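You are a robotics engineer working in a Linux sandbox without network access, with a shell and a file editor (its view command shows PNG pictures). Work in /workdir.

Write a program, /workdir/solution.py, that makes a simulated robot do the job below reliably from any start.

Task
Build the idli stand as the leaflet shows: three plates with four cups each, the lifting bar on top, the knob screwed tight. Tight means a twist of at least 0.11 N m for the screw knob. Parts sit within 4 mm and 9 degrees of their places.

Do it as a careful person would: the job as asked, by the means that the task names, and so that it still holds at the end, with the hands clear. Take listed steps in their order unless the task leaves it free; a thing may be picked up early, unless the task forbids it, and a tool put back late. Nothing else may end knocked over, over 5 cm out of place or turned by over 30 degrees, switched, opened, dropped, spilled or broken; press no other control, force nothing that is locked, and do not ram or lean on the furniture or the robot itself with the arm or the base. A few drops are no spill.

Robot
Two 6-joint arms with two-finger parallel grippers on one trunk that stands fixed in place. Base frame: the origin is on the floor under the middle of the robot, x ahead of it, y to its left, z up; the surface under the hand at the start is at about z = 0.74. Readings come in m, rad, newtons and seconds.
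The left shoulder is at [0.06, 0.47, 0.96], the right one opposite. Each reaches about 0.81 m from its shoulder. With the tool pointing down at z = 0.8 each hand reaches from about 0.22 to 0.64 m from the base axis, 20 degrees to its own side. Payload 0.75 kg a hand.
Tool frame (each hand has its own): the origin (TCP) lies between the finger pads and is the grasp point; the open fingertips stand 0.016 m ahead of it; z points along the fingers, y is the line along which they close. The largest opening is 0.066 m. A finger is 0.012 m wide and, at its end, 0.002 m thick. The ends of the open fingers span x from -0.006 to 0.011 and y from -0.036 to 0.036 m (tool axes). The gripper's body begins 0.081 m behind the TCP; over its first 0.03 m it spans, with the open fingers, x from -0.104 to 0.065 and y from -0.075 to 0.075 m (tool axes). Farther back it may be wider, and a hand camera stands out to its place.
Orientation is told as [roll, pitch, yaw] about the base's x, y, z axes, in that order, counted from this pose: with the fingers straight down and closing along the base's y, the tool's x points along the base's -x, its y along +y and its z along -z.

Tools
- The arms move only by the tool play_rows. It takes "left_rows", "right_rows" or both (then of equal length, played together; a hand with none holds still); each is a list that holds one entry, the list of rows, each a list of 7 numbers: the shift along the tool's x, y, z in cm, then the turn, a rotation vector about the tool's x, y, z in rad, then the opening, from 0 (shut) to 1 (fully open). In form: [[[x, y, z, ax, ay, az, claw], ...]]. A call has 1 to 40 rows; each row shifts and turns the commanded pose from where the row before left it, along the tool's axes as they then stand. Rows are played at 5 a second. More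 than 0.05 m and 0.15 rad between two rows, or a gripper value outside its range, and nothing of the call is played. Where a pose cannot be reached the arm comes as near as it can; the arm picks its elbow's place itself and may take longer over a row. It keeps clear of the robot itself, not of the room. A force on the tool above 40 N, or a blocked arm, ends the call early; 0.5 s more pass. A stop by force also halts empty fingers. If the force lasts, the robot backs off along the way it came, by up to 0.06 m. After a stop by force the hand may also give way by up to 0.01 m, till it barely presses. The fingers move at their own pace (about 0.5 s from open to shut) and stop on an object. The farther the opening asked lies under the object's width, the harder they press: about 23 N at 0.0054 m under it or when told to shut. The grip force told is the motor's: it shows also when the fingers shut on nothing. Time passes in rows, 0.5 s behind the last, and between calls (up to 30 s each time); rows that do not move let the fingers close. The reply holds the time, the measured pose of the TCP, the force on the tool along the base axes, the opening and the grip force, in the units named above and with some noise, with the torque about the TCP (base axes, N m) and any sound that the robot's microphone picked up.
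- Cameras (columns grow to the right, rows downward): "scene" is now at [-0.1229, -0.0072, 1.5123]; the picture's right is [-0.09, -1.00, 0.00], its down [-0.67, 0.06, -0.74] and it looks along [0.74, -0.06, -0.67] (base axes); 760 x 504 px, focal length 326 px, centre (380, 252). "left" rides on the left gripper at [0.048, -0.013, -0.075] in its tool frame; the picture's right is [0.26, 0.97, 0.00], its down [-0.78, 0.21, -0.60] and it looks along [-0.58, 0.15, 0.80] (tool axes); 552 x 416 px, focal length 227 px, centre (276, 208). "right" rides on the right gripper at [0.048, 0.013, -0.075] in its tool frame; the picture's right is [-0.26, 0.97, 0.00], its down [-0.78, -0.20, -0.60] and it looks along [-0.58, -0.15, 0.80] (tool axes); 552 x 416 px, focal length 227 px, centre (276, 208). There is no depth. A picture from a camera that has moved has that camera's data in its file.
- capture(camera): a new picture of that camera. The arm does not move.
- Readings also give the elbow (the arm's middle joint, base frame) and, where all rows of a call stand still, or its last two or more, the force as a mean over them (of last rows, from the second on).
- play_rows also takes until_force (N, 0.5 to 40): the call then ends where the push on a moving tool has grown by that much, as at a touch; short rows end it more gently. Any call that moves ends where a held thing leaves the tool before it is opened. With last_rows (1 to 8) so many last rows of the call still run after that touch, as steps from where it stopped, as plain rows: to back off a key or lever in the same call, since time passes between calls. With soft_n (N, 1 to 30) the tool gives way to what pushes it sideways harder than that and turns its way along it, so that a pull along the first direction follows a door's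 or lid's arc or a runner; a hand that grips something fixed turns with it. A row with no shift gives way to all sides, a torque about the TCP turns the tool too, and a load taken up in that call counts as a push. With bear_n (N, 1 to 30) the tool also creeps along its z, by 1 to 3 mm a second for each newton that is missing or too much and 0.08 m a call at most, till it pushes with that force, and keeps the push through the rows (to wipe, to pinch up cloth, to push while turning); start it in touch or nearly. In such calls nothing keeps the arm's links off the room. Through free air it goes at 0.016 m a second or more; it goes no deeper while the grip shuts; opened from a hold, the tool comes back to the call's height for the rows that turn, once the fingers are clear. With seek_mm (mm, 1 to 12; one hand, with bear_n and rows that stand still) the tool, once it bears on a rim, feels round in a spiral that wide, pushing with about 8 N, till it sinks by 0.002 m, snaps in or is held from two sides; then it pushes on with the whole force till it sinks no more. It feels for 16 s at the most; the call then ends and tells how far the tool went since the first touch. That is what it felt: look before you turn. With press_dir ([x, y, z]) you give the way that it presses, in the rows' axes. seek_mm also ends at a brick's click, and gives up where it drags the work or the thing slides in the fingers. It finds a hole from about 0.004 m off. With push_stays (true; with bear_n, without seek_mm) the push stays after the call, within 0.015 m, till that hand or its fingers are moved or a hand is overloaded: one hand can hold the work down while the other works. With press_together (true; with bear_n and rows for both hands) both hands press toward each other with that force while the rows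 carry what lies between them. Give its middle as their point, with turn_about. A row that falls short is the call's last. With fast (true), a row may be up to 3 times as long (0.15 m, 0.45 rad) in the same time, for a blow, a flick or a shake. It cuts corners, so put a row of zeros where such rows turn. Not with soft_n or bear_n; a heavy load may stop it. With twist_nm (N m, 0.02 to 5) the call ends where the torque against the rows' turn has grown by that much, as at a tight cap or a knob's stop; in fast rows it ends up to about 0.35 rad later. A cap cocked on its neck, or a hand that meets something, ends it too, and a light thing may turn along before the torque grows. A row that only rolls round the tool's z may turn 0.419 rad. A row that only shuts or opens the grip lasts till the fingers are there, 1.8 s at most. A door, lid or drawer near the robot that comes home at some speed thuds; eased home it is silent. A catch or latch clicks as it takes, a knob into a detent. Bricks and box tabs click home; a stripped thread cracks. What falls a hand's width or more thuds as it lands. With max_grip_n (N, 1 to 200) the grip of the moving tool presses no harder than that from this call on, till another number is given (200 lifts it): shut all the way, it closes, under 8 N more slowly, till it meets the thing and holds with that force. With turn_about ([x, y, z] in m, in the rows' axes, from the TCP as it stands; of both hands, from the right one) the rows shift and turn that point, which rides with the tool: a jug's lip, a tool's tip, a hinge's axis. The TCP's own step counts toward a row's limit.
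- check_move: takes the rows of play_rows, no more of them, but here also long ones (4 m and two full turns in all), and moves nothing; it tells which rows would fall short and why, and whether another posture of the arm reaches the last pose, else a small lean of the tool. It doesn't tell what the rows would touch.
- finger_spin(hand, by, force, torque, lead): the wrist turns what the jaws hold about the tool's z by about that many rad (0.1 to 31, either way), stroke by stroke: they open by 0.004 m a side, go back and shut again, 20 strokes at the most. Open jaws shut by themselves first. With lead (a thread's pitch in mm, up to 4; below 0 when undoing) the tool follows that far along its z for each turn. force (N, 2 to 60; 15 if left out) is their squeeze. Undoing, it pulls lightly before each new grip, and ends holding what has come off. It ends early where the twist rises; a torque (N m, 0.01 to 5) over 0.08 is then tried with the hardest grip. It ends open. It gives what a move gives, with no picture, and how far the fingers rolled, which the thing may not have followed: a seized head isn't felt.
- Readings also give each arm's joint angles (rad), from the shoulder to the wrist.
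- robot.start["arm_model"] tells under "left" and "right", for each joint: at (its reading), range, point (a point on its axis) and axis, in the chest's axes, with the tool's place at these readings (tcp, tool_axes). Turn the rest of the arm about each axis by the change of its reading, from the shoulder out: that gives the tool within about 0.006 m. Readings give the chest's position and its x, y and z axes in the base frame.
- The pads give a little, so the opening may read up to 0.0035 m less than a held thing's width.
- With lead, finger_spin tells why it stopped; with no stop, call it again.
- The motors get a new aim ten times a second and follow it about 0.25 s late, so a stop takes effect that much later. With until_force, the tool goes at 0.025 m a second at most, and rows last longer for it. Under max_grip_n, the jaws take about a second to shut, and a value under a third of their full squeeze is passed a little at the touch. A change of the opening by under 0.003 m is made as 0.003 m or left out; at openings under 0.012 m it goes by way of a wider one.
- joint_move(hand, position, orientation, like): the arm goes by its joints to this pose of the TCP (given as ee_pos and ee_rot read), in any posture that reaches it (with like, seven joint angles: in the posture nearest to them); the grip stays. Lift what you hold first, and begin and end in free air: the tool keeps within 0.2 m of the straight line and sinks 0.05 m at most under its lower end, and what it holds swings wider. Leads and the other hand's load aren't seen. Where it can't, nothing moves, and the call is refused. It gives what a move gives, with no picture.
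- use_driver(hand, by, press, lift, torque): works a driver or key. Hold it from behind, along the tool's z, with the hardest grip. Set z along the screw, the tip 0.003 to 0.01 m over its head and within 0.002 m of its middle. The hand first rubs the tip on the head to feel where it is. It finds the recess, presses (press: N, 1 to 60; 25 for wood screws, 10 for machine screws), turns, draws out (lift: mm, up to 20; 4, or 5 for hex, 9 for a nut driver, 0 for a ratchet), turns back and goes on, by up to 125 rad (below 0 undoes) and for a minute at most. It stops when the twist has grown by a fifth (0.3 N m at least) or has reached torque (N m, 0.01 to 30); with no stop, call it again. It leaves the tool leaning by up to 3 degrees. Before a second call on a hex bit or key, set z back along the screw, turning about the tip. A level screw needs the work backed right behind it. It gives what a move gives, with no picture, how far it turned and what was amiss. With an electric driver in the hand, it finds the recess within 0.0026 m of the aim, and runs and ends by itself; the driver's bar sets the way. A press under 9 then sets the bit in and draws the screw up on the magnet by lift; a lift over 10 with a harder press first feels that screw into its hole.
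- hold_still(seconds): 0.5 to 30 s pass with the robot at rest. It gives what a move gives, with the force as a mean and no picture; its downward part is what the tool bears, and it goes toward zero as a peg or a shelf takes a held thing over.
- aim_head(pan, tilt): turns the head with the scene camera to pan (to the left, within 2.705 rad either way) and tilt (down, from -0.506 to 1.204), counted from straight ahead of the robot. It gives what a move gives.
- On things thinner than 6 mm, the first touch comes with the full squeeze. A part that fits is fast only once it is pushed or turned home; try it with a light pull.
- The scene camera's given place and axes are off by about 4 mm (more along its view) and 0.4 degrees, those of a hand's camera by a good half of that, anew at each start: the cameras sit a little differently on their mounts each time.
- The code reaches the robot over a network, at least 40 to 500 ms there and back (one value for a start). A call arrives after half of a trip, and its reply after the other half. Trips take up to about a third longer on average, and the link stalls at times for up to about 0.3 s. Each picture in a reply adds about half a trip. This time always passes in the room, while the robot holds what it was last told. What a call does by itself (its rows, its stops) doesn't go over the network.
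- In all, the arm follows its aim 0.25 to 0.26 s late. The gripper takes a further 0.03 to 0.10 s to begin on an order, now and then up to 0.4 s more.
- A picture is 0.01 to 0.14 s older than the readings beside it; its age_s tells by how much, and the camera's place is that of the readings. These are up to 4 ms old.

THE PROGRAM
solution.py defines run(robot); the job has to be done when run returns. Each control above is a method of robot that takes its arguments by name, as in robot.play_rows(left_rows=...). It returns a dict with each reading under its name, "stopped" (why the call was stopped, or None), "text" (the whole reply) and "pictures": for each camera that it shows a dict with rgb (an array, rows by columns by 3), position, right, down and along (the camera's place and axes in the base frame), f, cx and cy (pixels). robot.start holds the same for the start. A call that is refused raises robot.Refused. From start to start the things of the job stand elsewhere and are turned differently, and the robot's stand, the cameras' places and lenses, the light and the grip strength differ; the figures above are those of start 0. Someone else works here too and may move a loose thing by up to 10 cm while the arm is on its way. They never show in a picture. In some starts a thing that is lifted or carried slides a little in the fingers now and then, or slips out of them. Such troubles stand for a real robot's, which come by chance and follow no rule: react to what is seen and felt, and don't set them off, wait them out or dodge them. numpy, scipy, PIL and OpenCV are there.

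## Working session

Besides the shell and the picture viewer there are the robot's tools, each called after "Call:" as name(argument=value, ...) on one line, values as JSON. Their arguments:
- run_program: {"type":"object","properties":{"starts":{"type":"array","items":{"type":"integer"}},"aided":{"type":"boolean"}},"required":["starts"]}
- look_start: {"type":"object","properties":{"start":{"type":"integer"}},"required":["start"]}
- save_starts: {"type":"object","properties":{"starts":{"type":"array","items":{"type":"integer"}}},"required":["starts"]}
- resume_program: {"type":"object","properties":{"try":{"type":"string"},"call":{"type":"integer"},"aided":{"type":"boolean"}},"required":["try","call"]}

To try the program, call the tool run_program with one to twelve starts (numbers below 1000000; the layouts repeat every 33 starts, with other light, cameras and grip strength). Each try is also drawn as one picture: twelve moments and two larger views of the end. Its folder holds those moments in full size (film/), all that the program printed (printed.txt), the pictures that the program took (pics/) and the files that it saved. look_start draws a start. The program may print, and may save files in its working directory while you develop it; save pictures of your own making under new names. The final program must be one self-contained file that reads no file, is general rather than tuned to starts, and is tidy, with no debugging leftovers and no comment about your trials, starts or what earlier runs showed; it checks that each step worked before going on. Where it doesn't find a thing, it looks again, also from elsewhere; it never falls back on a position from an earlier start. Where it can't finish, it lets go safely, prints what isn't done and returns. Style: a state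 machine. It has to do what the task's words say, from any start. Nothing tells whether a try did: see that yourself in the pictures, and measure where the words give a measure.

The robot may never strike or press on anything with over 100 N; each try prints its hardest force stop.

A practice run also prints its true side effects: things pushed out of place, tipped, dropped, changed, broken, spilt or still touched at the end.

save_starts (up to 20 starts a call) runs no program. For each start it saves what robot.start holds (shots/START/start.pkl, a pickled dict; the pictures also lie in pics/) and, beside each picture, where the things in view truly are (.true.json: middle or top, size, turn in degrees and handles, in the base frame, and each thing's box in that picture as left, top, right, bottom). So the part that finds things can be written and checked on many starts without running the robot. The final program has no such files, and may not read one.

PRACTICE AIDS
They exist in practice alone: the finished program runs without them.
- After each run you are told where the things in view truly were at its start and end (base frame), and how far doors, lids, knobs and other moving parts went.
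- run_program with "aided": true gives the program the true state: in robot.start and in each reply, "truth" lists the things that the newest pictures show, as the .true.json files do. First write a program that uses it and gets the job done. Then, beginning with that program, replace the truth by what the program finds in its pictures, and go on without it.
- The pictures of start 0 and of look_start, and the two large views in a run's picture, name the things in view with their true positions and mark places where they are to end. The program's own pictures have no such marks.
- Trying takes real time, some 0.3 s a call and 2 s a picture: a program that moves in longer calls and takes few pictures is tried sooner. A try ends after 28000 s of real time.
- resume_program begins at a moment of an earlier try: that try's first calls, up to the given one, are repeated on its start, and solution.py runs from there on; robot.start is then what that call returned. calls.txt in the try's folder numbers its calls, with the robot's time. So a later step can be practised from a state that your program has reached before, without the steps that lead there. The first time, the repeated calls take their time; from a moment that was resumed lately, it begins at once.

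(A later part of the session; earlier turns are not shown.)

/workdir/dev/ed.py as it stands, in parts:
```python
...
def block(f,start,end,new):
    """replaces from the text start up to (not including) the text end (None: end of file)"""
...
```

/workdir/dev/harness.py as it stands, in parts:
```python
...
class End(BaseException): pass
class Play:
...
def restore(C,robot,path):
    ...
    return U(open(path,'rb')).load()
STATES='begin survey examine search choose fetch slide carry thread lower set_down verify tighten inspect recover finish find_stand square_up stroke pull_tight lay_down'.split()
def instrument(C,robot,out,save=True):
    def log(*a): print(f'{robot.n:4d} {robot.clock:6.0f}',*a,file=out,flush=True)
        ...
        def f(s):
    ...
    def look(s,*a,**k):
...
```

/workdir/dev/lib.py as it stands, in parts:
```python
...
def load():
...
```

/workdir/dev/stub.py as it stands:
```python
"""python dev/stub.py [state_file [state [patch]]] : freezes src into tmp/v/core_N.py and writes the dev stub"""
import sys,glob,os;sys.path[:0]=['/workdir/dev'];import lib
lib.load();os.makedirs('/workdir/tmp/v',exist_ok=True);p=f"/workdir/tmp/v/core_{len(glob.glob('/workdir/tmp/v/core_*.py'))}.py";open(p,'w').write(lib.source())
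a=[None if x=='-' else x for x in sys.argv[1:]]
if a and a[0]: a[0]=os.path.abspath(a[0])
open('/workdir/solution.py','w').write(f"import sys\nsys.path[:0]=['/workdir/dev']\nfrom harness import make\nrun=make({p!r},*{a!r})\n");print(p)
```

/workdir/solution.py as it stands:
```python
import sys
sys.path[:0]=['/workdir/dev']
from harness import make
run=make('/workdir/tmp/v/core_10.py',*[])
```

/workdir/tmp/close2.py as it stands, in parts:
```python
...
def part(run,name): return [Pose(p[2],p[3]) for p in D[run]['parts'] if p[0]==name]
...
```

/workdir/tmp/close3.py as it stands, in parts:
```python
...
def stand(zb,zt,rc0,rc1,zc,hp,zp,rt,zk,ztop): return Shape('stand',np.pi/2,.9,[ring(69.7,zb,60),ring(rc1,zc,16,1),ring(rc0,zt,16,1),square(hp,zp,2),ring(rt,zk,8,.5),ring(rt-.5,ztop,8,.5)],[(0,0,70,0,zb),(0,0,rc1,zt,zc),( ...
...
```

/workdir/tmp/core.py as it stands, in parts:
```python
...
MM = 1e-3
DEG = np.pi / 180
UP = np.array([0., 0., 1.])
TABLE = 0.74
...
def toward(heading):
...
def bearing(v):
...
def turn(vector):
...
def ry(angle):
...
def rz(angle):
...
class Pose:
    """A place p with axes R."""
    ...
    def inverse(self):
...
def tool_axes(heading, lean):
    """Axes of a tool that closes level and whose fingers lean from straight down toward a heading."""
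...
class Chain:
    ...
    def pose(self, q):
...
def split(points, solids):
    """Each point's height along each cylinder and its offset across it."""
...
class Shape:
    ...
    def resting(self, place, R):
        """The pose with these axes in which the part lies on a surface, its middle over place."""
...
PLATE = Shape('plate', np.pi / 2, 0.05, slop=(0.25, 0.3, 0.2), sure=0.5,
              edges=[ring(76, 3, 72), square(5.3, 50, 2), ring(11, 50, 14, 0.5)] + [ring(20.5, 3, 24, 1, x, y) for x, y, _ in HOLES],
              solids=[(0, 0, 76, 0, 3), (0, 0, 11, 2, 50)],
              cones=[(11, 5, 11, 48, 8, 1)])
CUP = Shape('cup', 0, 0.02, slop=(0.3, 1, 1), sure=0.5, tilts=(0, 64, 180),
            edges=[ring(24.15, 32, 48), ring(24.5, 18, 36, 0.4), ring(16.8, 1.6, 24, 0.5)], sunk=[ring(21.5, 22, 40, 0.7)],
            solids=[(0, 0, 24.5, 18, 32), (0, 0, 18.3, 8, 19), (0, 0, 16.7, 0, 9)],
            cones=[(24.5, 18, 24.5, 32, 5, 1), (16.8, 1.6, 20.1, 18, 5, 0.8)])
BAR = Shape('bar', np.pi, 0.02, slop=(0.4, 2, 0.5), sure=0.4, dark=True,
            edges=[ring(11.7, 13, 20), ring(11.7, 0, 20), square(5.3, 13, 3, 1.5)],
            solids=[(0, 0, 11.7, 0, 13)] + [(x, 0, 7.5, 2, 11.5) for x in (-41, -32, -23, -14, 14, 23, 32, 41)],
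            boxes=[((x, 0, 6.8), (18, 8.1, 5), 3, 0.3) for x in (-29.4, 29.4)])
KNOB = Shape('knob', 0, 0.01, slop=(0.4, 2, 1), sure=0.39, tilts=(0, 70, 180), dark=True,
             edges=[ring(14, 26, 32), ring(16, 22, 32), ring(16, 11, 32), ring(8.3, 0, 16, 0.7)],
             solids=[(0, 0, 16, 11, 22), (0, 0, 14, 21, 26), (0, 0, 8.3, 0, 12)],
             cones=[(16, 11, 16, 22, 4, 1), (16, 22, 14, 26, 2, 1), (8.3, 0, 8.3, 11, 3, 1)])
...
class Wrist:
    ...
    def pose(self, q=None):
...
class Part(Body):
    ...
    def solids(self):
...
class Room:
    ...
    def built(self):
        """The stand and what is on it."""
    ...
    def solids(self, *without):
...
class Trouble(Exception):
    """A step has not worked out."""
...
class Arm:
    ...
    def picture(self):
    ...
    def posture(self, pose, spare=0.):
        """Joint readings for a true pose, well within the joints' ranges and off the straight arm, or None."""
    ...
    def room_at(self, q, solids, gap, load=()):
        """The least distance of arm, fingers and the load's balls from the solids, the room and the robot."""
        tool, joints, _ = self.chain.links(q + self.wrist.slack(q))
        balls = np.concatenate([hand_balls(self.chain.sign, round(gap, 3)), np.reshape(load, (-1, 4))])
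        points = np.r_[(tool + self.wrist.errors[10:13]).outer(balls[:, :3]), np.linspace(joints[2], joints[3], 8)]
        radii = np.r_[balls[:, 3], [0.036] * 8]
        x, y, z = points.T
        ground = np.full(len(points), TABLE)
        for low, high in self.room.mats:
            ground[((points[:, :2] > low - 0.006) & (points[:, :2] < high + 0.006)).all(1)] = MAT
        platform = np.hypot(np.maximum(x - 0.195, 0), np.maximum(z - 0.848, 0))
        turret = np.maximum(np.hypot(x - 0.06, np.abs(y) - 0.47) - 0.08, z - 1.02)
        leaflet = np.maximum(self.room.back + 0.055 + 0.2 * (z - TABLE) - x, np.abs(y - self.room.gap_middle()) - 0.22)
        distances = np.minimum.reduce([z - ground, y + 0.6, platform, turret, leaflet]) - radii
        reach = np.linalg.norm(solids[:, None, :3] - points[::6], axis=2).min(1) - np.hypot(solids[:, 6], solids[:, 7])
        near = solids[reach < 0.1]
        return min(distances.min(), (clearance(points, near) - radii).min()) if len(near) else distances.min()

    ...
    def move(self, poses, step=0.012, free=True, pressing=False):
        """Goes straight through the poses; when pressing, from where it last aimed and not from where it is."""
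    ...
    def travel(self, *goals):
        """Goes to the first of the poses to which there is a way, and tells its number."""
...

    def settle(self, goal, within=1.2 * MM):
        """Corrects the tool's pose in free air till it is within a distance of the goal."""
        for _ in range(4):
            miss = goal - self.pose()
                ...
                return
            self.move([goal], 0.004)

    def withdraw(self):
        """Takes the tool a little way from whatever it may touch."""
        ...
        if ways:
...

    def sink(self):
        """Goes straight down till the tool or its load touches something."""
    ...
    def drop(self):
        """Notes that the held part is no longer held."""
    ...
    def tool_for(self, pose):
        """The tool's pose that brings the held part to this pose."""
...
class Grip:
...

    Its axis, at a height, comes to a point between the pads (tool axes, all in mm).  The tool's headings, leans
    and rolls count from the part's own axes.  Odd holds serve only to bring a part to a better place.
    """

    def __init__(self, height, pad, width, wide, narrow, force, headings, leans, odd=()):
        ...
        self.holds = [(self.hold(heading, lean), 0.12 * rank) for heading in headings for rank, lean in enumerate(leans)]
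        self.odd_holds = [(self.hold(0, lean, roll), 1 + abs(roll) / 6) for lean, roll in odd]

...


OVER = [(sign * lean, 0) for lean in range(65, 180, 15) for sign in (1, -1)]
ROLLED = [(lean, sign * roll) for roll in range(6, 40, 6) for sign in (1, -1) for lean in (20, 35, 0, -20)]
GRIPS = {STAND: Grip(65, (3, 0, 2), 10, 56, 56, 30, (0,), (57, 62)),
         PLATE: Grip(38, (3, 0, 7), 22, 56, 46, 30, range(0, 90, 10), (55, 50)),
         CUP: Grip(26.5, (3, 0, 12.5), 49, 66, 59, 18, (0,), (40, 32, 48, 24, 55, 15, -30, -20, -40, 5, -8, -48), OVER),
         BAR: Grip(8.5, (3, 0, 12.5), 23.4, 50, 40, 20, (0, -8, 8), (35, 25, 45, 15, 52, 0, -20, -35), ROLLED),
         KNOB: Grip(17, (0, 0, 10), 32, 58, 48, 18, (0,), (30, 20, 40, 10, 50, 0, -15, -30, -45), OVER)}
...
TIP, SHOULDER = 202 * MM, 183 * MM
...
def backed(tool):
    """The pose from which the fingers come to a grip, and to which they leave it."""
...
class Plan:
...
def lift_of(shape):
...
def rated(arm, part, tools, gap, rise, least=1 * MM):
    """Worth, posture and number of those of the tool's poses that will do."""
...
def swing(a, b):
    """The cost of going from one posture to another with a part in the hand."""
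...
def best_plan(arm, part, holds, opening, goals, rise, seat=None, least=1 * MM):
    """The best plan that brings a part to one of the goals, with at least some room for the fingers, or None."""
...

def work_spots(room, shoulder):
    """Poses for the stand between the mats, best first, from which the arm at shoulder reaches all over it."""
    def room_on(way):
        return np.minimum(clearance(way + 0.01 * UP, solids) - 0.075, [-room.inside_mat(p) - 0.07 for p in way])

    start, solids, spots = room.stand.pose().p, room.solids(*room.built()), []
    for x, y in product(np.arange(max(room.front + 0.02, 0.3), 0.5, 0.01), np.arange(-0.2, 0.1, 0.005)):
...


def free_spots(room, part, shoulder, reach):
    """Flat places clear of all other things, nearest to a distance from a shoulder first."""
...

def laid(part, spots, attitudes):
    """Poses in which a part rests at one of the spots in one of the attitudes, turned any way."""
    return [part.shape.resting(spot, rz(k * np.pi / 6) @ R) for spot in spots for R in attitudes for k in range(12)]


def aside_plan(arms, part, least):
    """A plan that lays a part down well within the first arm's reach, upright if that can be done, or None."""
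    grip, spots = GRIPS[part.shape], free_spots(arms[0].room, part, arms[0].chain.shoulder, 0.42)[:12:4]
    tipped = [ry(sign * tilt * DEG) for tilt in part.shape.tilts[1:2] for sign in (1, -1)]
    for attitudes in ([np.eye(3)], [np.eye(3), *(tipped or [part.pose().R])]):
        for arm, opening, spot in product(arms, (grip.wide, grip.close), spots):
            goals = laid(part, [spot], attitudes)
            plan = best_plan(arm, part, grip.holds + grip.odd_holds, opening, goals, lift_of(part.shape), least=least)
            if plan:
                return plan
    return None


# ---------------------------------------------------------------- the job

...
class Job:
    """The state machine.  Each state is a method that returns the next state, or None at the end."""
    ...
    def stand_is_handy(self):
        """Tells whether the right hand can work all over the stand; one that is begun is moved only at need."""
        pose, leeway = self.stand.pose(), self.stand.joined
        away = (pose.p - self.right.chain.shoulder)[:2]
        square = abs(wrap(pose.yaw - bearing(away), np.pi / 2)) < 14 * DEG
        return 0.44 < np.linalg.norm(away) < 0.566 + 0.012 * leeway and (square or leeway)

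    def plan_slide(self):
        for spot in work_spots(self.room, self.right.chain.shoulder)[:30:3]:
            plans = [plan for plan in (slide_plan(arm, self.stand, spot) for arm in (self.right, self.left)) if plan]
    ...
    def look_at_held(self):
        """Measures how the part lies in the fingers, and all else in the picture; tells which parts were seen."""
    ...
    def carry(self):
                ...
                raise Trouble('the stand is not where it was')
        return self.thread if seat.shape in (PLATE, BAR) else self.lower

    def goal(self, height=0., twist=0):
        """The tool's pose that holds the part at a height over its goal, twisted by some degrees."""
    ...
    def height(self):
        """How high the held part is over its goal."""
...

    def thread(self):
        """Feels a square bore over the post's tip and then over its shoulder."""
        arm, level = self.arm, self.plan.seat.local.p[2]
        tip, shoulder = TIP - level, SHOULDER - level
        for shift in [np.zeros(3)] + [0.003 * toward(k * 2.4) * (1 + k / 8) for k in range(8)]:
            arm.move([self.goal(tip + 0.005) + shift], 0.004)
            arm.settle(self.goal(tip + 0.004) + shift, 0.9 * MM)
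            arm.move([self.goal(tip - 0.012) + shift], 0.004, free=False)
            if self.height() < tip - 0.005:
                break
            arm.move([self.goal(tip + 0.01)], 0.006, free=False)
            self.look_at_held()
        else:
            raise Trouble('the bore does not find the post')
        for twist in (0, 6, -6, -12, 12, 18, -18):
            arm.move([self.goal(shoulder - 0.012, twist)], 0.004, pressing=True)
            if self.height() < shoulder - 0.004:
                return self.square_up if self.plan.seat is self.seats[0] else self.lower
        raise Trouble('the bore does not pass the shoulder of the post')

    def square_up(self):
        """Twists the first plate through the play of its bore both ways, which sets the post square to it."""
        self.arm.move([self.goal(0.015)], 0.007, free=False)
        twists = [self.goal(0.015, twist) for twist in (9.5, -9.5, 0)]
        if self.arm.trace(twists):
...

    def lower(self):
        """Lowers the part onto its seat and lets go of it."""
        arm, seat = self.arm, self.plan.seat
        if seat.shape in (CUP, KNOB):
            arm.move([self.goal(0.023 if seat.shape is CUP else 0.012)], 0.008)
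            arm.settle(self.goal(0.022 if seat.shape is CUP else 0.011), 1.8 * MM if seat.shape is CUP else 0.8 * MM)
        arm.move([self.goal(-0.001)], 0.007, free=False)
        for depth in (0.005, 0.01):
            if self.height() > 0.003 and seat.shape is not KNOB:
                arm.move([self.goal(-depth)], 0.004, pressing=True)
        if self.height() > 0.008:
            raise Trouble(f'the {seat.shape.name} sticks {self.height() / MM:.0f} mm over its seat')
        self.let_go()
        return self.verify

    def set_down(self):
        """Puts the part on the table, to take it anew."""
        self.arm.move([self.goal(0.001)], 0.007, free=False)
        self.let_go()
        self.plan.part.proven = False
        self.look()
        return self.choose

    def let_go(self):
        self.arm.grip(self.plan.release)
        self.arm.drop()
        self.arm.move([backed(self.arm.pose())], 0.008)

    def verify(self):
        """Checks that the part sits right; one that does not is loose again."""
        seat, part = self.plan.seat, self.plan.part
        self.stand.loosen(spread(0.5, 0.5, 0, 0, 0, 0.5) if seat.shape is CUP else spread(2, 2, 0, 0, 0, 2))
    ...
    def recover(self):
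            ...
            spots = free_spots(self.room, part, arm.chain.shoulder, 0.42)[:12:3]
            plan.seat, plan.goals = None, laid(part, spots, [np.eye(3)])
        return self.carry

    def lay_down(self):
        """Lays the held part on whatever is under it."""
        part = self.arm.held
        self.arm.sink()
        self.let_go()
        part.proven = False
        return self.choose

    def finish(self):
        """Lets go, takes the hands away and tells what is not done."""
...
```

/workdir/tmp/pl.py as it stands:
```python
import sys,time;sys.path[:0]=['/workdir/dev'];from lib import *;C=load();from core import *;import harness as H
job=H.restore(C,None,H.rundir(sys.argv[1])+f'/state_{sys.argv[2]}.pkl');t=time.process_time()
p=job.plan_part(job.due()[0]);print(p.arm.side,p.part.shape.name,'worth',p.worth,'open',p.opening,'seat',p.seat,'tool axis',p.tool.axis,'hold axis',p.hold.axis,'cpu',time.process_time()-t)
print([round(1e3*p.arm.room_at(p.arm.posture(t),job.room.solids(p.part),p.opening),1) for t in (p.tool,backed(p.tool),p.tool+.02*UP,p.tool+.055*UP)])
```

View /workdir/tmp/a.png

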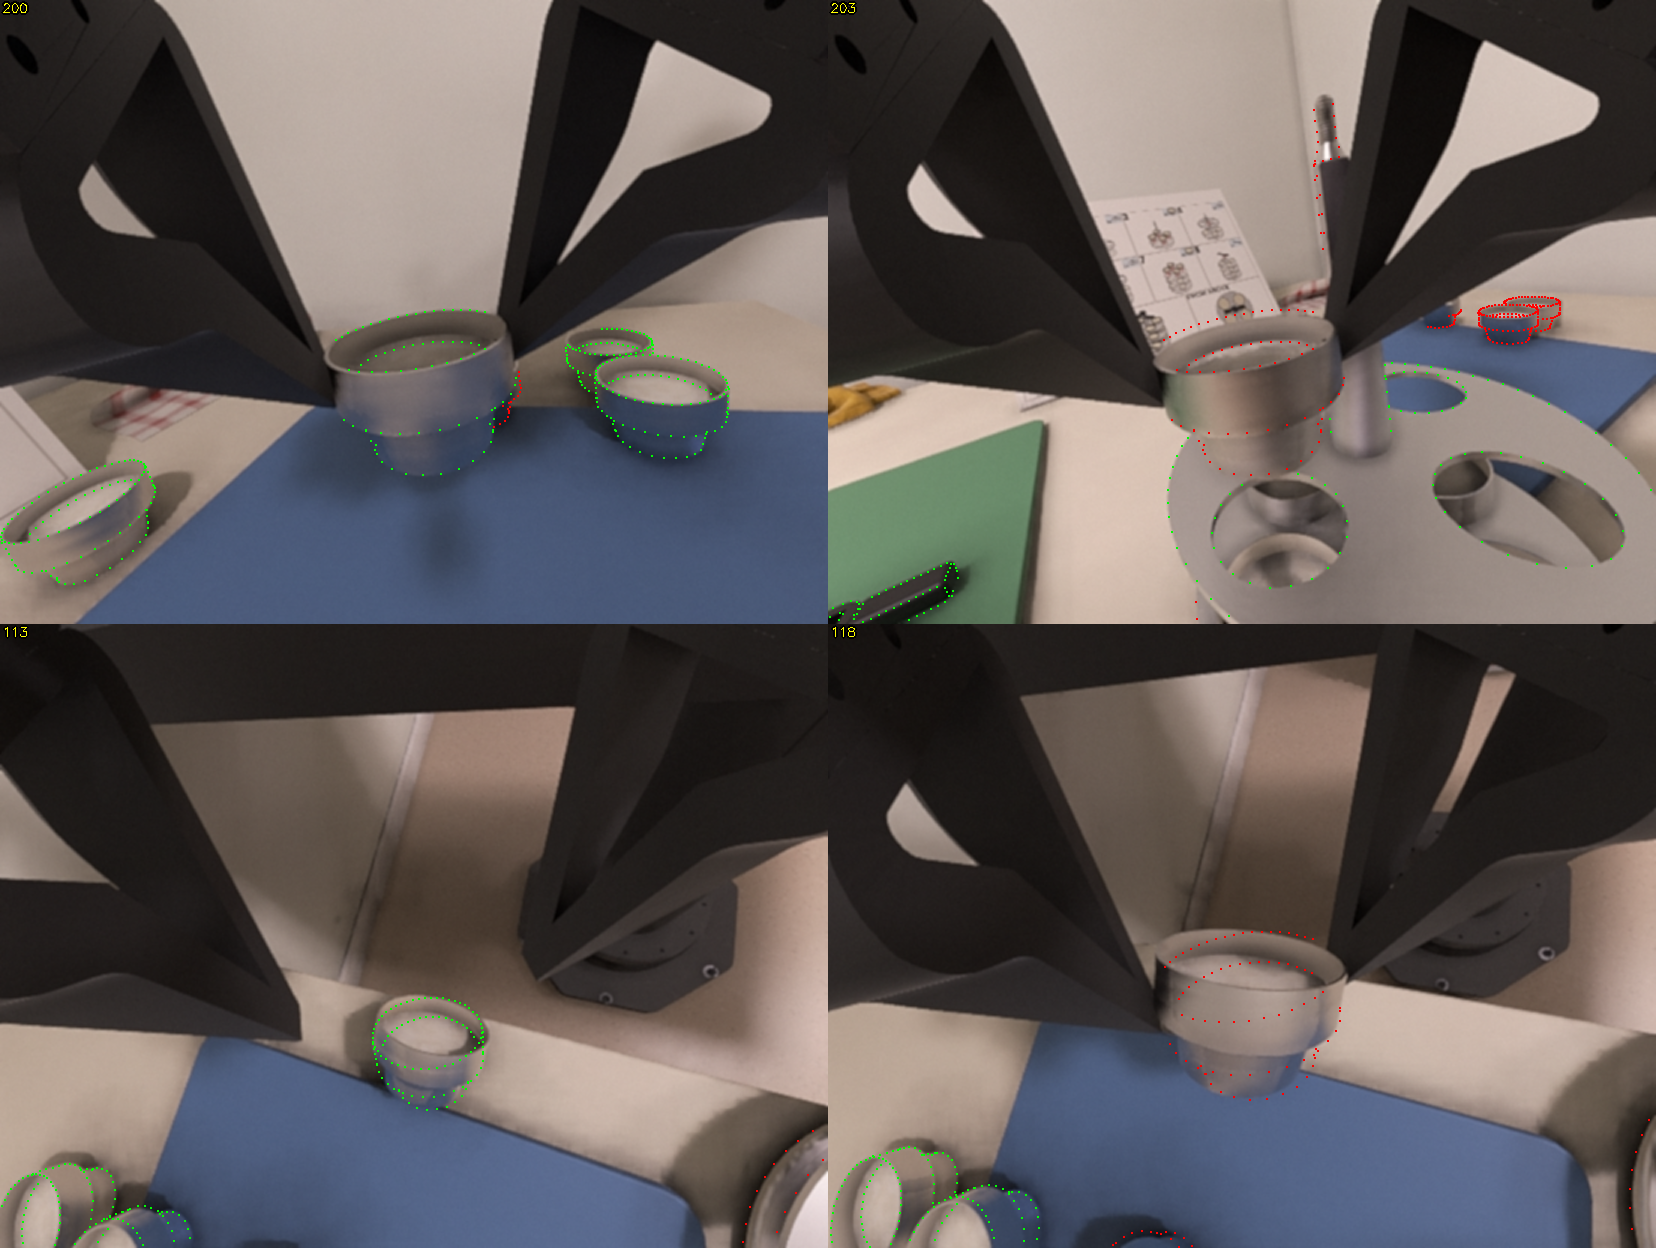

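```bash
cd /workdir; cat > tmp/e5.py <<'E'
import sys;sys.path[:0]=['/workdir/dev'];from ed import *
sub('f',"distances = np.minimum.reduce([z - ground, y + 0.6,","distances = np.minimum.reduce([z - ground - 0.008 * (radii > 0), y + 0.6,")
block('f',"    def settle(self","    def withdraw",'''    def settle(self, goal, within):
        """Corrects the tool's pose in free air till it is within a distance of the goal, which grows with each try."""
        for limit in within * np.array([1, 1.2, 1.4, 1.7, 2, 2.4]):
            miss = goal - self.pose()
            if np.linalg.norm(miss[:3] * [1, 1, 0.5]) < limit and np.linalg.norm(miss[3:]) < limit / 0.1:
                return
            self.move([goal], 0.004)

''')
sub('b',"tilts=(0, 70, 180)","tilts=(0, 52, 180, 90)")
block('g',"        self.odd_holds =","OVER =",'''        self.odd_holds = [(self.hold(0, lean, roll) + -lower * MM * UP, 1 + abs(roll) / 6) for lean, roll, lower in odd]

    def hold(self, heading, lean, roll=0):
        """The tool's pose in the part's axes."""
        R = turn([roll * DEG, 0, 0]) @ tool_axes(heading * DEG, lean * DEG)
        return Pose(self.point - R @ self.pad, R)


''')
sub('g',"OVER = [(sign * lean, 0) for lean in range(65, 180, 15) for sign in (1, -1)]","OVER = [(sign * lean, 0, 4.5 * (lean > 100)) for lean in (65, 80, 95, 110, 123, 129, 135, 142, 160) for sign in (1, -1)]")
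sub('g',"ROLLED = [(lean, sign * roll) for","ROLLED = [(lean, sign * roll, 0) for")
sub('g',"Odd holds serve only to bring a part to a better place.","Odd holds (lean, roll, and how much lower on the part)\n    serve only to bring a part to a better place.")
block('g',"def work_spots","    def room_on",'''def can_screw(arm, place, spare):
    """Tells whether the arm's tool gets upright over the knob of a stand at this place, with some way to spare."""
    heading = bearing(place - arm.chain.shoulder)
    return arm.posture(Pose(place + spare * toward(heading) + 0.226 * UP, tool_axes(heading, 0))) is not None


def work_spots(room, arm):
    """Poses for the stand between the mats, best first, from which the arm reaches all over it."""
''')
block('g',"    start, solids, spots = room.stand","def free_spots",'''    start, solids, shoulder, spots = room.stand.pose().p, room.solids(*room.built()), arm.chain.shoulder, []
    for x, y in product(np.arange(max(room.front - 0.01, 0.3), 0.5, 0.005), np.arange(-0.2, 0.1, 0.005)):
        spot = np.array([x, y, TABLE])
        reach, inset = np.linalg.norm((spot - shoulder)[:2]), x - room.front
        if 0.45 < reach < 0.56 and can_screw(arm, spot, 0.011):
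            rooms = room_on(np.linspace(start, spot, 8))
            if rooms[-1] > 0.004 and rooms.min() > min(rooms[0] - 0.001, 0.002):
                worth = (min(rooms[-1], 0.03) + min(rooms.min(), 0.01) + min(2 * inset - 0.032, 0.4 * inset, 0.024)
                         + 0.3 * min(x, 0.35) - 1.2 * max(reach - 0.535, 0.48 - reach, 0))
                spots.append((worth, Pose(spot, rz(bearing(spot - shoulder)))))
    return [pose for _, pose in sorted(spots, key=lambda item: -item[0])]


''')
block('g',"def aside_plan",None,'''def aside_plan(arms, part, least):
    """A plan that lays a part down well within the first arm's reach, as nearly upright as can be done, or None.

    A round part that is upside down is let go on its side, from where it rolls onto its flank.
    """
    grip, spots = GRIPS[part.shape], free_spots(arms[0].room, part, arms[0].chain.shoulder, 0.42)[:12:4]
    tipped = [part.pose().R] if part.shape.period else [ry(tilt * DEG) for tilt in (part.shape.tilts[1], 80)]
    for R, arm, opening, spot in product([np.eye(3), *tipped], arms, (grip.wide, grip.close), spots):
        goals = laid(part, [spot], R)
        plan = best_plan(arm, part, grip.holds + grip.odd_holds, opening, goals, lift_of(part.shape), least=least)
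        if plan:
            return plan
    return None
''')
sub('g','''def laid(part, spots, attitudes):
    """Poses in which a part rests at one of the spots in one of the attitudes, turned any way."""
    return [part.shape.resting(spot, rz(k * np.pi / 6) @ R) for spot in spots for R in attitudes for k in range(12)]
''','''def laid(part, spots, R=np.eye(3)):
    """Poses in which a part rests at one of the spots, with these axes turned any way about the upright."""
    flips = (0,) if part.shape.period or R[2, 2] > 0.99 else (0, np.pi)
    return [part.shape.resting(spot, rz(k * np.pi / 6) @ R @ rz(flip)) for spot in spots for k in range(12) for flip in flips]
''')
sub('h',"laid(part, spots, [np.eye(3)])","laid(part, spots)")
sub('h',"work_spots(self.room, self.right.chain.shoulder)[:30:3]","work_spots(self.room, self.right)[:50:5]")
sub('h',"""        pose, leeway = self.stand.pose(), self.stand.joined
""","""        pose, begun = self.stand.pose(), self.stand.joined
""")
sub('h',"return 0.44 < np.linalg.norm(away) < 0.566 + 0.012 * leeway and (square or leeway)","return np.linalg.norm(away) > 0.44 and can_screw(self.right, pose.p, 0 if begun else 0.007) and (square or begun)")
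sub('h',"return self.thread if seat.shape in (PLATE, BAR) else self.lower","return self.lower if seat.shape is CUP else self.thread")
block('h',"    def thread(self)","    def square_up",'''    def thread(self):
        """Feels the part's bore over the post's tip."""
        arm, seat = self.arm, self.plan.seat
        tip, width = TIP - seat.local.p[2], 1.3 * MM if seat.shape is KNOB else 3 * MM
        for shift in [np.zeros(3)] * 2 + [width * toward(k * 2.4) * (1 + k / 8) for k in range(8)]:
            arm.move([self.goal(tip + 0.006) + shift], 0.005)
            arm.settle(self.goal(tip + 0.005) + shift, 0.8 * MM)
            arm.move([self.goal(max(tip - 0.012, -0.002)) + shift], 0.004, free=False)
            if self.height() < tip - 0.005:
                return self.let_go if seat.shape is KNOB else self.pass_shoulder
            arm.move([self.goal(tip + 0.012)], 0.006, free=False)
            self.look_at_held()
        raise Trouble('the bore does not find the post')

    def pass_shoulder(self):
        """Twists a square bore to and fro till it slips over the post's shoulder."""
        shoulder = SHOULDER - self.plan.seat.local.p[2]
        for twist in (0, 6, -6, -12, 12, 18, -18):
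            self.arm.move([self.goal(shoulder - 0.012, twist)], 0.004, pressing=True)
            if self.height() < shoulder - 0.004:
                return self.square_up if self.plan.seat is self.seats[0] else self.lower
        raise Trouble('the bore does not pass the shoulder of the post')

''')
block('h',"    def lower(self)","    def verify",'''    def lower(self):
        """Lowers the part onto its seat."""
        arm, seat = self.arm, self.plan.seat
        if seat.shape is CUP:
            arm.move([self.goal(0.023)], 0.008)
            arm.settle(self.goal(0.022), 1.6 * MM)
        arm.move([self.goal(-0.001)], 0.007, free=False)
        for depth in (0.005, 0.01):
            if self.height() > 0.003:
                arm.move([self.goal(-depth)], 0.004, pressing=True)
        if self.height() > 0.008:
            raise Trouble(f'the {seat.shape.name} sticks {self.height() / MM:.0f} mm over its seat')
        return self.let_go

    def set_down(self):
        """Lowers the part onto the table, to take it anew."""
        self.arm.move([self.goal(0.001)], 0.007, free=False)
        return self.let_go

    def let_go(self):
        """Opens the fingers and draws them off the part."""
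        self.arm.grip(self.plan.release)
        self.arm.drop()
        self.arm.move([backed(self.arm.pose())], 0.008)
        if self.plan.seat:
            return self.verify
        self.plan.part.proven = False
        self.look()
        return self.choose

''')
block('h',"    def lay_down","    def finish",'''    def lay_down(self):
        """Lowers the held part onto whatever is under it."""
        self.plan.seat = None
        self.arm.sink()
        return self.let_go

''')
s=open('dev/harness.py').read().replace("lay_down'.split","lay_down let_go pass_shoulder'.split");open('dev/harness.py','w').write(s)
E
python tmp/e5.py; python tmp/pl.py 021_start11 349; python tmp/pl.py 020_start2 416
cat > tmp/sp.py <<'E'
import sys,time,glob;sys.path[:0]=['/workdir/dev'];from lib import *;C=load();from core import *;import harness as H
for d in sorted(glob.glob('/workdir/runs/02[01]_*')):
    n=min(int(f.split('_')[-1][:-4]) for f in glob.glob(d+'/state_[0-9]*.pkl'));job=H.restore(C,None,d+f'/state_{n}.pkl');t=time.process_time()
    p=job.plan_slide();g=p and (p.goals[0]@p.hold.inverse()).p
    lim=max(r for r in np.arange(.5,.6,.001) if can_screw(job.right,job.right.chain.shoulder*[1,1,0]+TABLE*UP+r*toward(.95),0))
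    print(d[-11:],'front %.3f'%job.room.front,p and (p.arm.side,g[:2].round(3).tolist(),'inset %.3f reach %.3f'%(g[0]-job.room.front,np.linalg.norm((g-job.right.chain.shoulder)[:2]))),'limit %.3f'%lim,'cpu %.1f'%(time.process_time()-t))
E
python tmp/sp.py
```

```text
right cup worth 2.1936427490246095 open 0.066 seat None tool axis [-0.691 -0.134 -0.71 ] hold axis [0.707 0.    0.707] cpu 13.908438708
[np.float64(4.7), np.float64(37.7), np.float64(21.2), np.float64(25.8)]
left bar worth -3.132754248264697 open 0.05 seat None tool axis [-0.071 -0.068 -0.995] hold axis [ 0.     0.5   -0.866] cpu 10.591719917
[np.float64(-0.3), np.float64(28.0), np.float64(12.6), np.float64(20.0)]
020_start10 front 0.326 ('right', [0.386, -0.05], 'inset 0.060 reach 0.532') limit 0.574 cpu 1.1
020_start13 front 0.324 ('right', [0.384, -0.05], 'inset 0.060 reach 0.530') limit 0.568 cpu 1.1
020_start14 front 0.274 ('left', [0.35, -0.05], 'inset 0.076 reach 0.510') limit 0.571 cpu 1.4
020_start17 front 0.282 ('right', [0.34, -0.01], 'inset 0.058 reach 0.539') limit 0.565 cpu 1.2
/020_start2 front 0.266 ('left', [0.35, -0.05], 'inset 0.084 reach 0.510') limit 0.558 cpu 1.3
020_start20 front 0.268 ('left', [0.325, -0.005], 'inset 0.057 reach 0.535') limit 0.567 cpu 1.0
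020_start25 front 0.278 ('right', [0.335, -0.01], 'inset 0.057 reach 0.536') limit 0.571 cpu 1.0
020_start31 front 0.264 ('right', [0.335, -0.01], 'inset 0.071 reach 0.536') limit 0.560 cpu 0.9
021_start11 front 0.272 ('right', [0.335, -0.01], 'inset 0.063 reach 0.536') limit 0.568 cpu 1.0
021_start12 front 0.266 ('left', [0.325, -0.005], 'inset 0.059 reach 0.535') limit 0.563 cpu 1.0
021_start15 front 0.374 ('left', [0.394, -0.025], 'inset 0.020 reach 0.556') limit 0.569 cpu 1.0
021_start16 front 0.270 ('left', [0.33, -0.005], 'inset 0.060 reach 0.538') limit 0.567 cpu 1.2
021_start18 front 0.374 ('left', [0.394, -0.035], 'inset 0.020 reach 0.548') limit 0.561 cpu 0.9
021_start19 front 0.320 ('right', [0.35, -0.02], 'inset 0.030 reach 0.535') limit 0.568 cpu 1.4
/021_start2 front 0.268 ('left', [0.35, -0.05], 'inset 0.082 reach 0.510') limit 0.558 cpu 1.4
021_start21 front 0.318 ('right', [0.378, -0.055], 'inset 0.060 reach 0.523') limit 0.556 cpu 1.4
021_start22 front 0.278 ('right', [0.35, -0.055], 'inset 0.072 reach 0.506') limit 0.560 cpu 1.4
021_start26 front 0.378 ('left', [0.398, -0.03], 'inset 0.020 reach 0.555') limit 0.569 cpu 1.1
021_start27 front 0.354 ('right', [0.374, -0.01], 'inset 0.020 reach 0.557') limit 0.568 cpu 1.1
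/021_start8 front 0.262 ('left', [0.325, -0.005], 'inset 0.063 reach 0.535') limit 0.565 cpu 1.4
```

```bash
cd /workdir; python dev/stub.py runs/021_start11/state_349.pkl choose; sed -n 348,351p runs/021_start11/calls.txt
```

```text
/workdir/tmp/v/core_11.py
348 924.9 s play_rows
349 925.0 s capture
350 946.8 s play_rows
351 949.7 s play_rows
```

Call:
resume_program(try="021_start11", call=349, aided=true)

```text
start 11: the program ran to its end; ended at 1310 s after 160 calls; force stops 0; side effects: none; picture: runs/022_start11/film.png
truly, at the start (base frame, m): idli stand middle [0.412, 0.013, 0.841], turned -103.0 degrees; idli plate middle [0.523, 0.376, 0.774], turned -90.0 degrees; idli cup middle [0.317, -0.148, 0.765], turned -90.0 degrees; idli cup middle [0.366, -0.387, 0.756], turned 58.0 degrees; idli cup middle [0.278, -0.33, 0.765], turned 16.0 degrees; idli cup middle [0.397, -0.148, 0.765], turned -90.0 degrees; idli plate middle [0.523, 0.204, 0.774], turned -79.0 degrees; idli cup middle [0.404, -0.267, 0.765], turned -119.0 degrees; idli cup middle [0.446, -0.408, 0.756], turned -148.0 degrees; idli cup middle [0.477, -0.148, 0.765], turned -90.0 degrees; idli cup middle [0.477, -0.23, 0.765], turned -90.0 degrees; idli plate middle [0.325, 0.358, 0.774], turned 100.0 degrees; idli cup middle [0.293, -0.233, 0.765], turned -150.0 degrees; idli cup middle [0.587, -0.129, 0.765], turned 171.0 degrees; idli cup middle [0.624, -0.216, 0.761], turned -49.0 degrees; idli cup middle [0.588, -0.382, 0.761], turned -160.0 degrees
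truly, at the end (base frame, m): idli stand middle [0.339, 0.009, 0.841], turned -127.0 degrees; idli plate middle [0.34, 0.009, 0.891], turned -127.0 degrees; idli cup middle [0.293, 0.005, 0.818], turned 85.0 degrees; idli plate middle [0.339, 0.009, 0.791], turned -127.0 degrees; idli cup middle [0.333, 0.058, 0.868], turned -137.0 degrees; idli cup middle [0.292, 0.002, 0.768], turned -77.0 degrees; idli cup middle [0.347, -0.037, 0.768], turned -68.0 degrees; idli plate middle [0.34, 0.009, 0.841], turned 50.0 degrees; idli cup middle [0.347, -0.037, 0.868], turned -106.0 degrees; idli cup middle [0.293, 0.003, 0.868], turned -3.0 degrees; idli cup middle [0.389, 0.016, 0.868], turned -59.0 degrees; lifting bar middle [0.34, 0.009, 0.922], turned -127.0 degrees; screw knob middle [0.339, 0.009, 0.941], turned -19.0 degrees; green chopping board middle [0.437, 0.29, 0.744], turned -90.0 degrees; blue chopping board middle [0.437, -0.23, 0.744], turned -90.0 degrees
The stand is built and the knob is tight.
seated 17 tight True troubles 1 real 635 cpu 35
```

```bash
cd /workdir; awk '$1<=425' runs/022_start11/log.txt | cut -c1-150 | grep -v "move . 0.0[123]"
```

```text
 349      0 choose -> fetch cpu 11.3 C6 at [ 0.322 -0.169  0.781] tilt 179 right lean 135 worth 2.2 seat None
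 352    948    look r C6:60
 353    952       move r 0.008 miss [0.2 3.9 0.8] [ 0.4 -0.2 -0.5] F [2.2 1.5 1.1]
 354    953       move r 0.004 miss [-1.8  1.4 -1.4] [ 0.3  0.1 -0.3] F [-1.2 -0.6  1.8]
 356    957 fetch -> carry cpu 0.4 gap 48.3 F [ 5.2  4.3 -3.7]
 357    957    look r C6:60/1.3
 359    965    look r C6:72/3.4 C15:53/2.4 C13:74/4.4 c12?:41/1.3 C10:60/1.4
 359    965 carry -> set_down cpu 0.9 gap 48.3 F [-6.4 -4.4  1.2]
 360    969       move r 0.007 miss [0.7 3.2 1.4] [ 0.3 -0.4 -0.1] F [-3.8 -2.6  1.7]
 360    969 set_down -> let_go cpu 0.0 
 362    973       move r 0.008 miss [0.7 0.9 1.9] [ 0.2  0.  -0.1] F [-6.9 -5.3  1.1]
 363    973    look r c6?:31/16.8 C15:57/5.1 C13:62/1.9 C10:51
 363    973 let_go -> choose cpu 0.4 
 363    973 choose -> examine cpu 0.0 
 365    980    look r c6?:6/5.7 C15:61/1.7 C13:56 C16:73
 365    980 examine -> choose cpu 3.9 
 365    980 choose -> fetch cpu 0.3 C6 at [ 0.359 -0.143  0.749] tilt 0 right lean 40 worth 3.5 seat 12
 367    990    look r C6:76/2.5 c7?:45 C13:68/1.5 C9:61/1.8
 368    994       move r 0.008 miss [-0.3  0.6 -1.5] [ 0.3 -0.4 -0. ] F [2.6 2.1 0.9]
 370    999 fetch -> carry cpu 0.4 gap 47.7 F [ 0.8  1.5 -3.3]
 371    999    look r C6:80 c15?:39/1.2 C13:58
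 373   1003    look r P3:77 C6:77 C16:81/1.8 C11:81
 373   1003 carry -> lower cpu 1.1 gap 47.7 F [ 6.3  5.8 -0.4]
 374   1006       move r 0.008 miss [-0.1  1.5  0. ] [ 0.4  0.1 -0.2] F [1.3 1.3 1.6]
 375   1008       move r 0.007 miss [0.7 0.8 0.6] [ 0.1 -0.1  0.2] F [ 0.3 -0.5  2.5]
 375   1008 lower -> let_go cpu 0.0 
 377   1012       move r 0.008 miss [-1.7  0.4 -0.3] [-0.3  0.1  0.1] F [-1.  -1.  -2.4]
 377   1012 let_go -> verify cpu 0.0 
 378   1012    look r P3:75 C6:71/2.4 C16:84 B4:49 C15:53 C7:64 C17:83
 378   1012 verify -> choose cpu 0.5 miss 0.0 0.0mm 0.0deg
 378   1012 choose -> fetch cpu 0.1 B4 at [0.391 0.203 0.749] tilt 0 left lean 25 worth 3.6 seat 15
 381   1023    look l B4:72 P3:61/2.4 c11?:21 K5:65 c14?:33 C8:55/2.4 c16?:40/3.9 c7?:47/1.3 c9?:42 c15?:24/1.3
 382   1027       move l 0.008 miss [ 3.2 -1.9  0.5] [-0.4 -0.1 -0.2] F [-2.9  1.4  0.9]
 383   1028       move l 0.004 miss [ 3.5 -3.7  0.6] [-0.4 -0.6  0. ] F [ 4.1 -2.3 -2.8]
 384   1030       move l 0.004 miss [ 0.6 -1.1  1.1] [-0.1 -0.2 -0. ] F [ 3.8 -2.2 -3.7]
 386   1034 fetch -> carry cpu 0.7 gap 22.3 F [-0.8 -0.3 -3.2]
 387   1034    look l B4:71/2.3 K5:58 C16:59 C7:56 c9?:30
 389   1042    look l B4:67 C16:62/2.2 C17:68/2.2 C6:53/1.4
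 389   1042 carry -> thread cpu 1.5 gap 22.3 F [ 1.3 -1.   2.1]
 390   1045       move l 0.005 miss [0.1 1.  0.6] [ 0.3 -0.1  0.4] F [ 0.7 -1.4  1.9]
 391   1046       move l 0.004 miss [-0.7  0.6 -2.5] [0.3 0.2 0.3] F [-2.2  1.4  1. ]
 392   1048       move l 0.004 miss [-0.6  0.6 -2.7] [0.2 0.2 0.1] F [-1.8  1.   0.2]
 393   1049       move l 0.004 miss [-0.7  0.2 -1.9] [ 0.1  0.2 -0. ] F [ 0.3  0.4 -2.3]
 394   1051       move l 0.004 miss [ 0.3 -0.4  1.6] [-0.3 -0.3 -0.3] F [ 0.5 -0.7  1.4]
 394   1051 thread -> pass_shoulder cpu 0.0 gap 22.3 F [ 0.5 -0.7  1.4]
 395   1053       move l 0.004 miss [ 0.9  0.3 10.1] [-0.9 -0.  -0. ] F [-0.8  6.  15.3]
 396   1056       move l 0.004 miss [0.2 0.9 6.4] [-0.1 -0.5 -0.2] F [ 2.5 -1.2  1.8]
 396   1056 pass_shoulder -> lower cpu 0.0 
 397   1057       move l 0.007 miss [0.4 0.8 2.4] [-0.1 -0.1 -0.2] F [-5.1  4.5  1. ]
 397   1057 lower -> let_go cpu 0.0 
 399   1061       move l 0.008 miss [0.4 1.6 1.9] [ 0.2 -0.6  0.4] F [ 0.7 -0.6 -2.4]
 399   1061 let_go -> verify cpu 0.0 
 400   1061    look l B4:68/1.4 C11:57/2.9 C16:66/2.2 C17:70 C6:53/1.6
 400   1061 verify -> choose cpu 0.6 miss 0.0 -0.0mm 0.1deg
 400   1061 choose -> fetch cpu 0.2 K5 at [0.321 0.203 0.749] tilt 1 left lean 30 worth 3.7 seat 16
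 403   1073    look l K5:66/2.8
 404   1077       move l 0.008 miss [ 2.  -3.9  0.3] [-0.1 -0.5  0.3] F [ 0.8 -1.8  2.2]
 405   1078       move l 0.004 miss [ 1.4 -0.1 -1.9] [ 0.  -0.3  0.2] F [ 2.6 -3.4 -3. ]
 407   1083 fetch -> carry cpu 0.4 gap 31.3 F [ 0.2  0.1 -2.6]
 408   1083    look l K5:84/2.4
 410   1090    look l B4:61/2.0 K5:87 C11:70/2.9 C6:72 c16?:48/1.5
 410   1090 carry -> thread cpu 1.0 gap 31.2 F [ 0.6 -1.1  2.3]
 411   1092       move l 0.005 miss [0.2 0.8 0.4] [-0.1 -0.3  0.2] F [ 0.8 -1.8  1.8]
 412   1094       move l 0.004 miss [ 0.5 -0.4  1.3] [ 0.1 -0.2  0. ] F [-1.4  6.8 -1.7]
 413   1096       move l 0.004 miss [2.2 0.3 2.5] [ 0.  -0.1 -0.2] F [0.3 0.1 1.3]
 413   1096 thread -> let_go cpu 0.0 gap 31.2 F [0.3 0.1 1.3]
 415   1100       move l 0.008 miss [-0.4  0.5  2.4] [-0.3  0.  -0.1] F [-0.2  0.7 -3.3]
 415   1100 let_go -> verify cpu 0.0 
 416   1100    look l B4:66/1.3 C11:68/2.2 C6:67/2.8 K5:66/1.3
 416   1100 verify -> choose cpu 0.5 miss 0.0 -1.1mm 0.1deg
 416   1100 choose -> tighten cpu 0.0 
 419   1109    look r B4:70/2.4 C17:81/1.2 C6:66/1.3 K5:66 C11:90 C16:67/1.3
 420   1113       move r 0.006 miss [ 2.8 -1.2  0.1] [-0.5 -0.1 -0.1] F [-5.1 -9.2 -2.7]
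 421   1115       move r 0.004 miss [0.8 1.5 4. ] [-0.1 -0.1 -0. ] F [4.8 8.8 3.4]
 422   1116       move r 0.004 miss [1.  2.  3.7] [ 0.  -0.2 -0.1] F [ 5.3 10.5  2.5]
 423   1118       move r 0.004 miss [1.7 1.9 3.3] [ 0.6 -0.5 -0.1] F [ 5.4 10.8  3. ]
 424   1119       move r 0.004 miss [-0.1 -0.   0.9] [ 0.1  0.  -0. ] F [5.5 9.6 1.7]
```

```bash
cd /workdir; cat > tmp/drill.py <<'E'
# dev drill: drop parts again and again, see whether they are found and taken up
import harness
ORDER=[C.KNOB]*3+[C.BAR]*3+[C.KNOB]*3+[C.PLATE]*2
S=dict(k=0,n=0,rng=np.random.default_rng(int(abs(robot.start['left_ee_pos'][0])*1e5)))
def due(s):
    if S['k']>=len(ORDER): raise harness.End('drill done')
    sh=ORDER[S['k']];return [[x for x in s.seats if x.shape is sh][0]]
C.Job.due=due
oldcarry=C.Job.carry
def carry(s):
    if not s.plan.seat: return oldcarry(s)
    s.look_at_held();a=s.arm;p=a.held;g=S['rng']
    print('took',p.shape.name,'after',robot.n-S['n'],'calls')
    spots=C.free_spots(s.room,p,s.left.chain.shoulder,.42);spots=[x for x in spots if x[1]>.1 and x[0]>s.room.front+.05][:25] or spots
    h=g.uniform(.03,.09);goals=[x+h*C.UP for x in C.laid(p,[spots[g.integers(len(spots))]])]
    o=C.rated(a,p,[a.tool_for(x) for x in goals],.05,.008);o.sort(key=lambda t:C.swing(a.wrist.q,t[1])-t[0])
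    if o: a.travel(*[a.tool_for(goals[k]) for _,_,k in o[:3]])
    s.look();a.grip(a.gap+.006);a.grip(0);S['k']+=1;S['n']=robot.n
    a.picture();t=[x for x in robot.truth if p.shape.name in x['name']];t.sort(key=lambda x:np.linalg.norm(np.array(x['centre'][:2])-p.pose().p[:2]))
    print('  drop from',p.pose().p.round(2),'->',t and (t[0]['centre'],t[0]['tilt']));C.log('DROP',t[:1]);s.troubles-=1
    raise C.Trouble('')
carry.__name__='carry';C.Job.carry=carry
import builtins
C.print=lambda *a: None if a[0]=='carry: ' else builtins.print(a[0][:70])
E
python dev/stub.py - choose /workdir/tmp/drill.py
```

```text
/workdir/tmp/v/core_12.py
```

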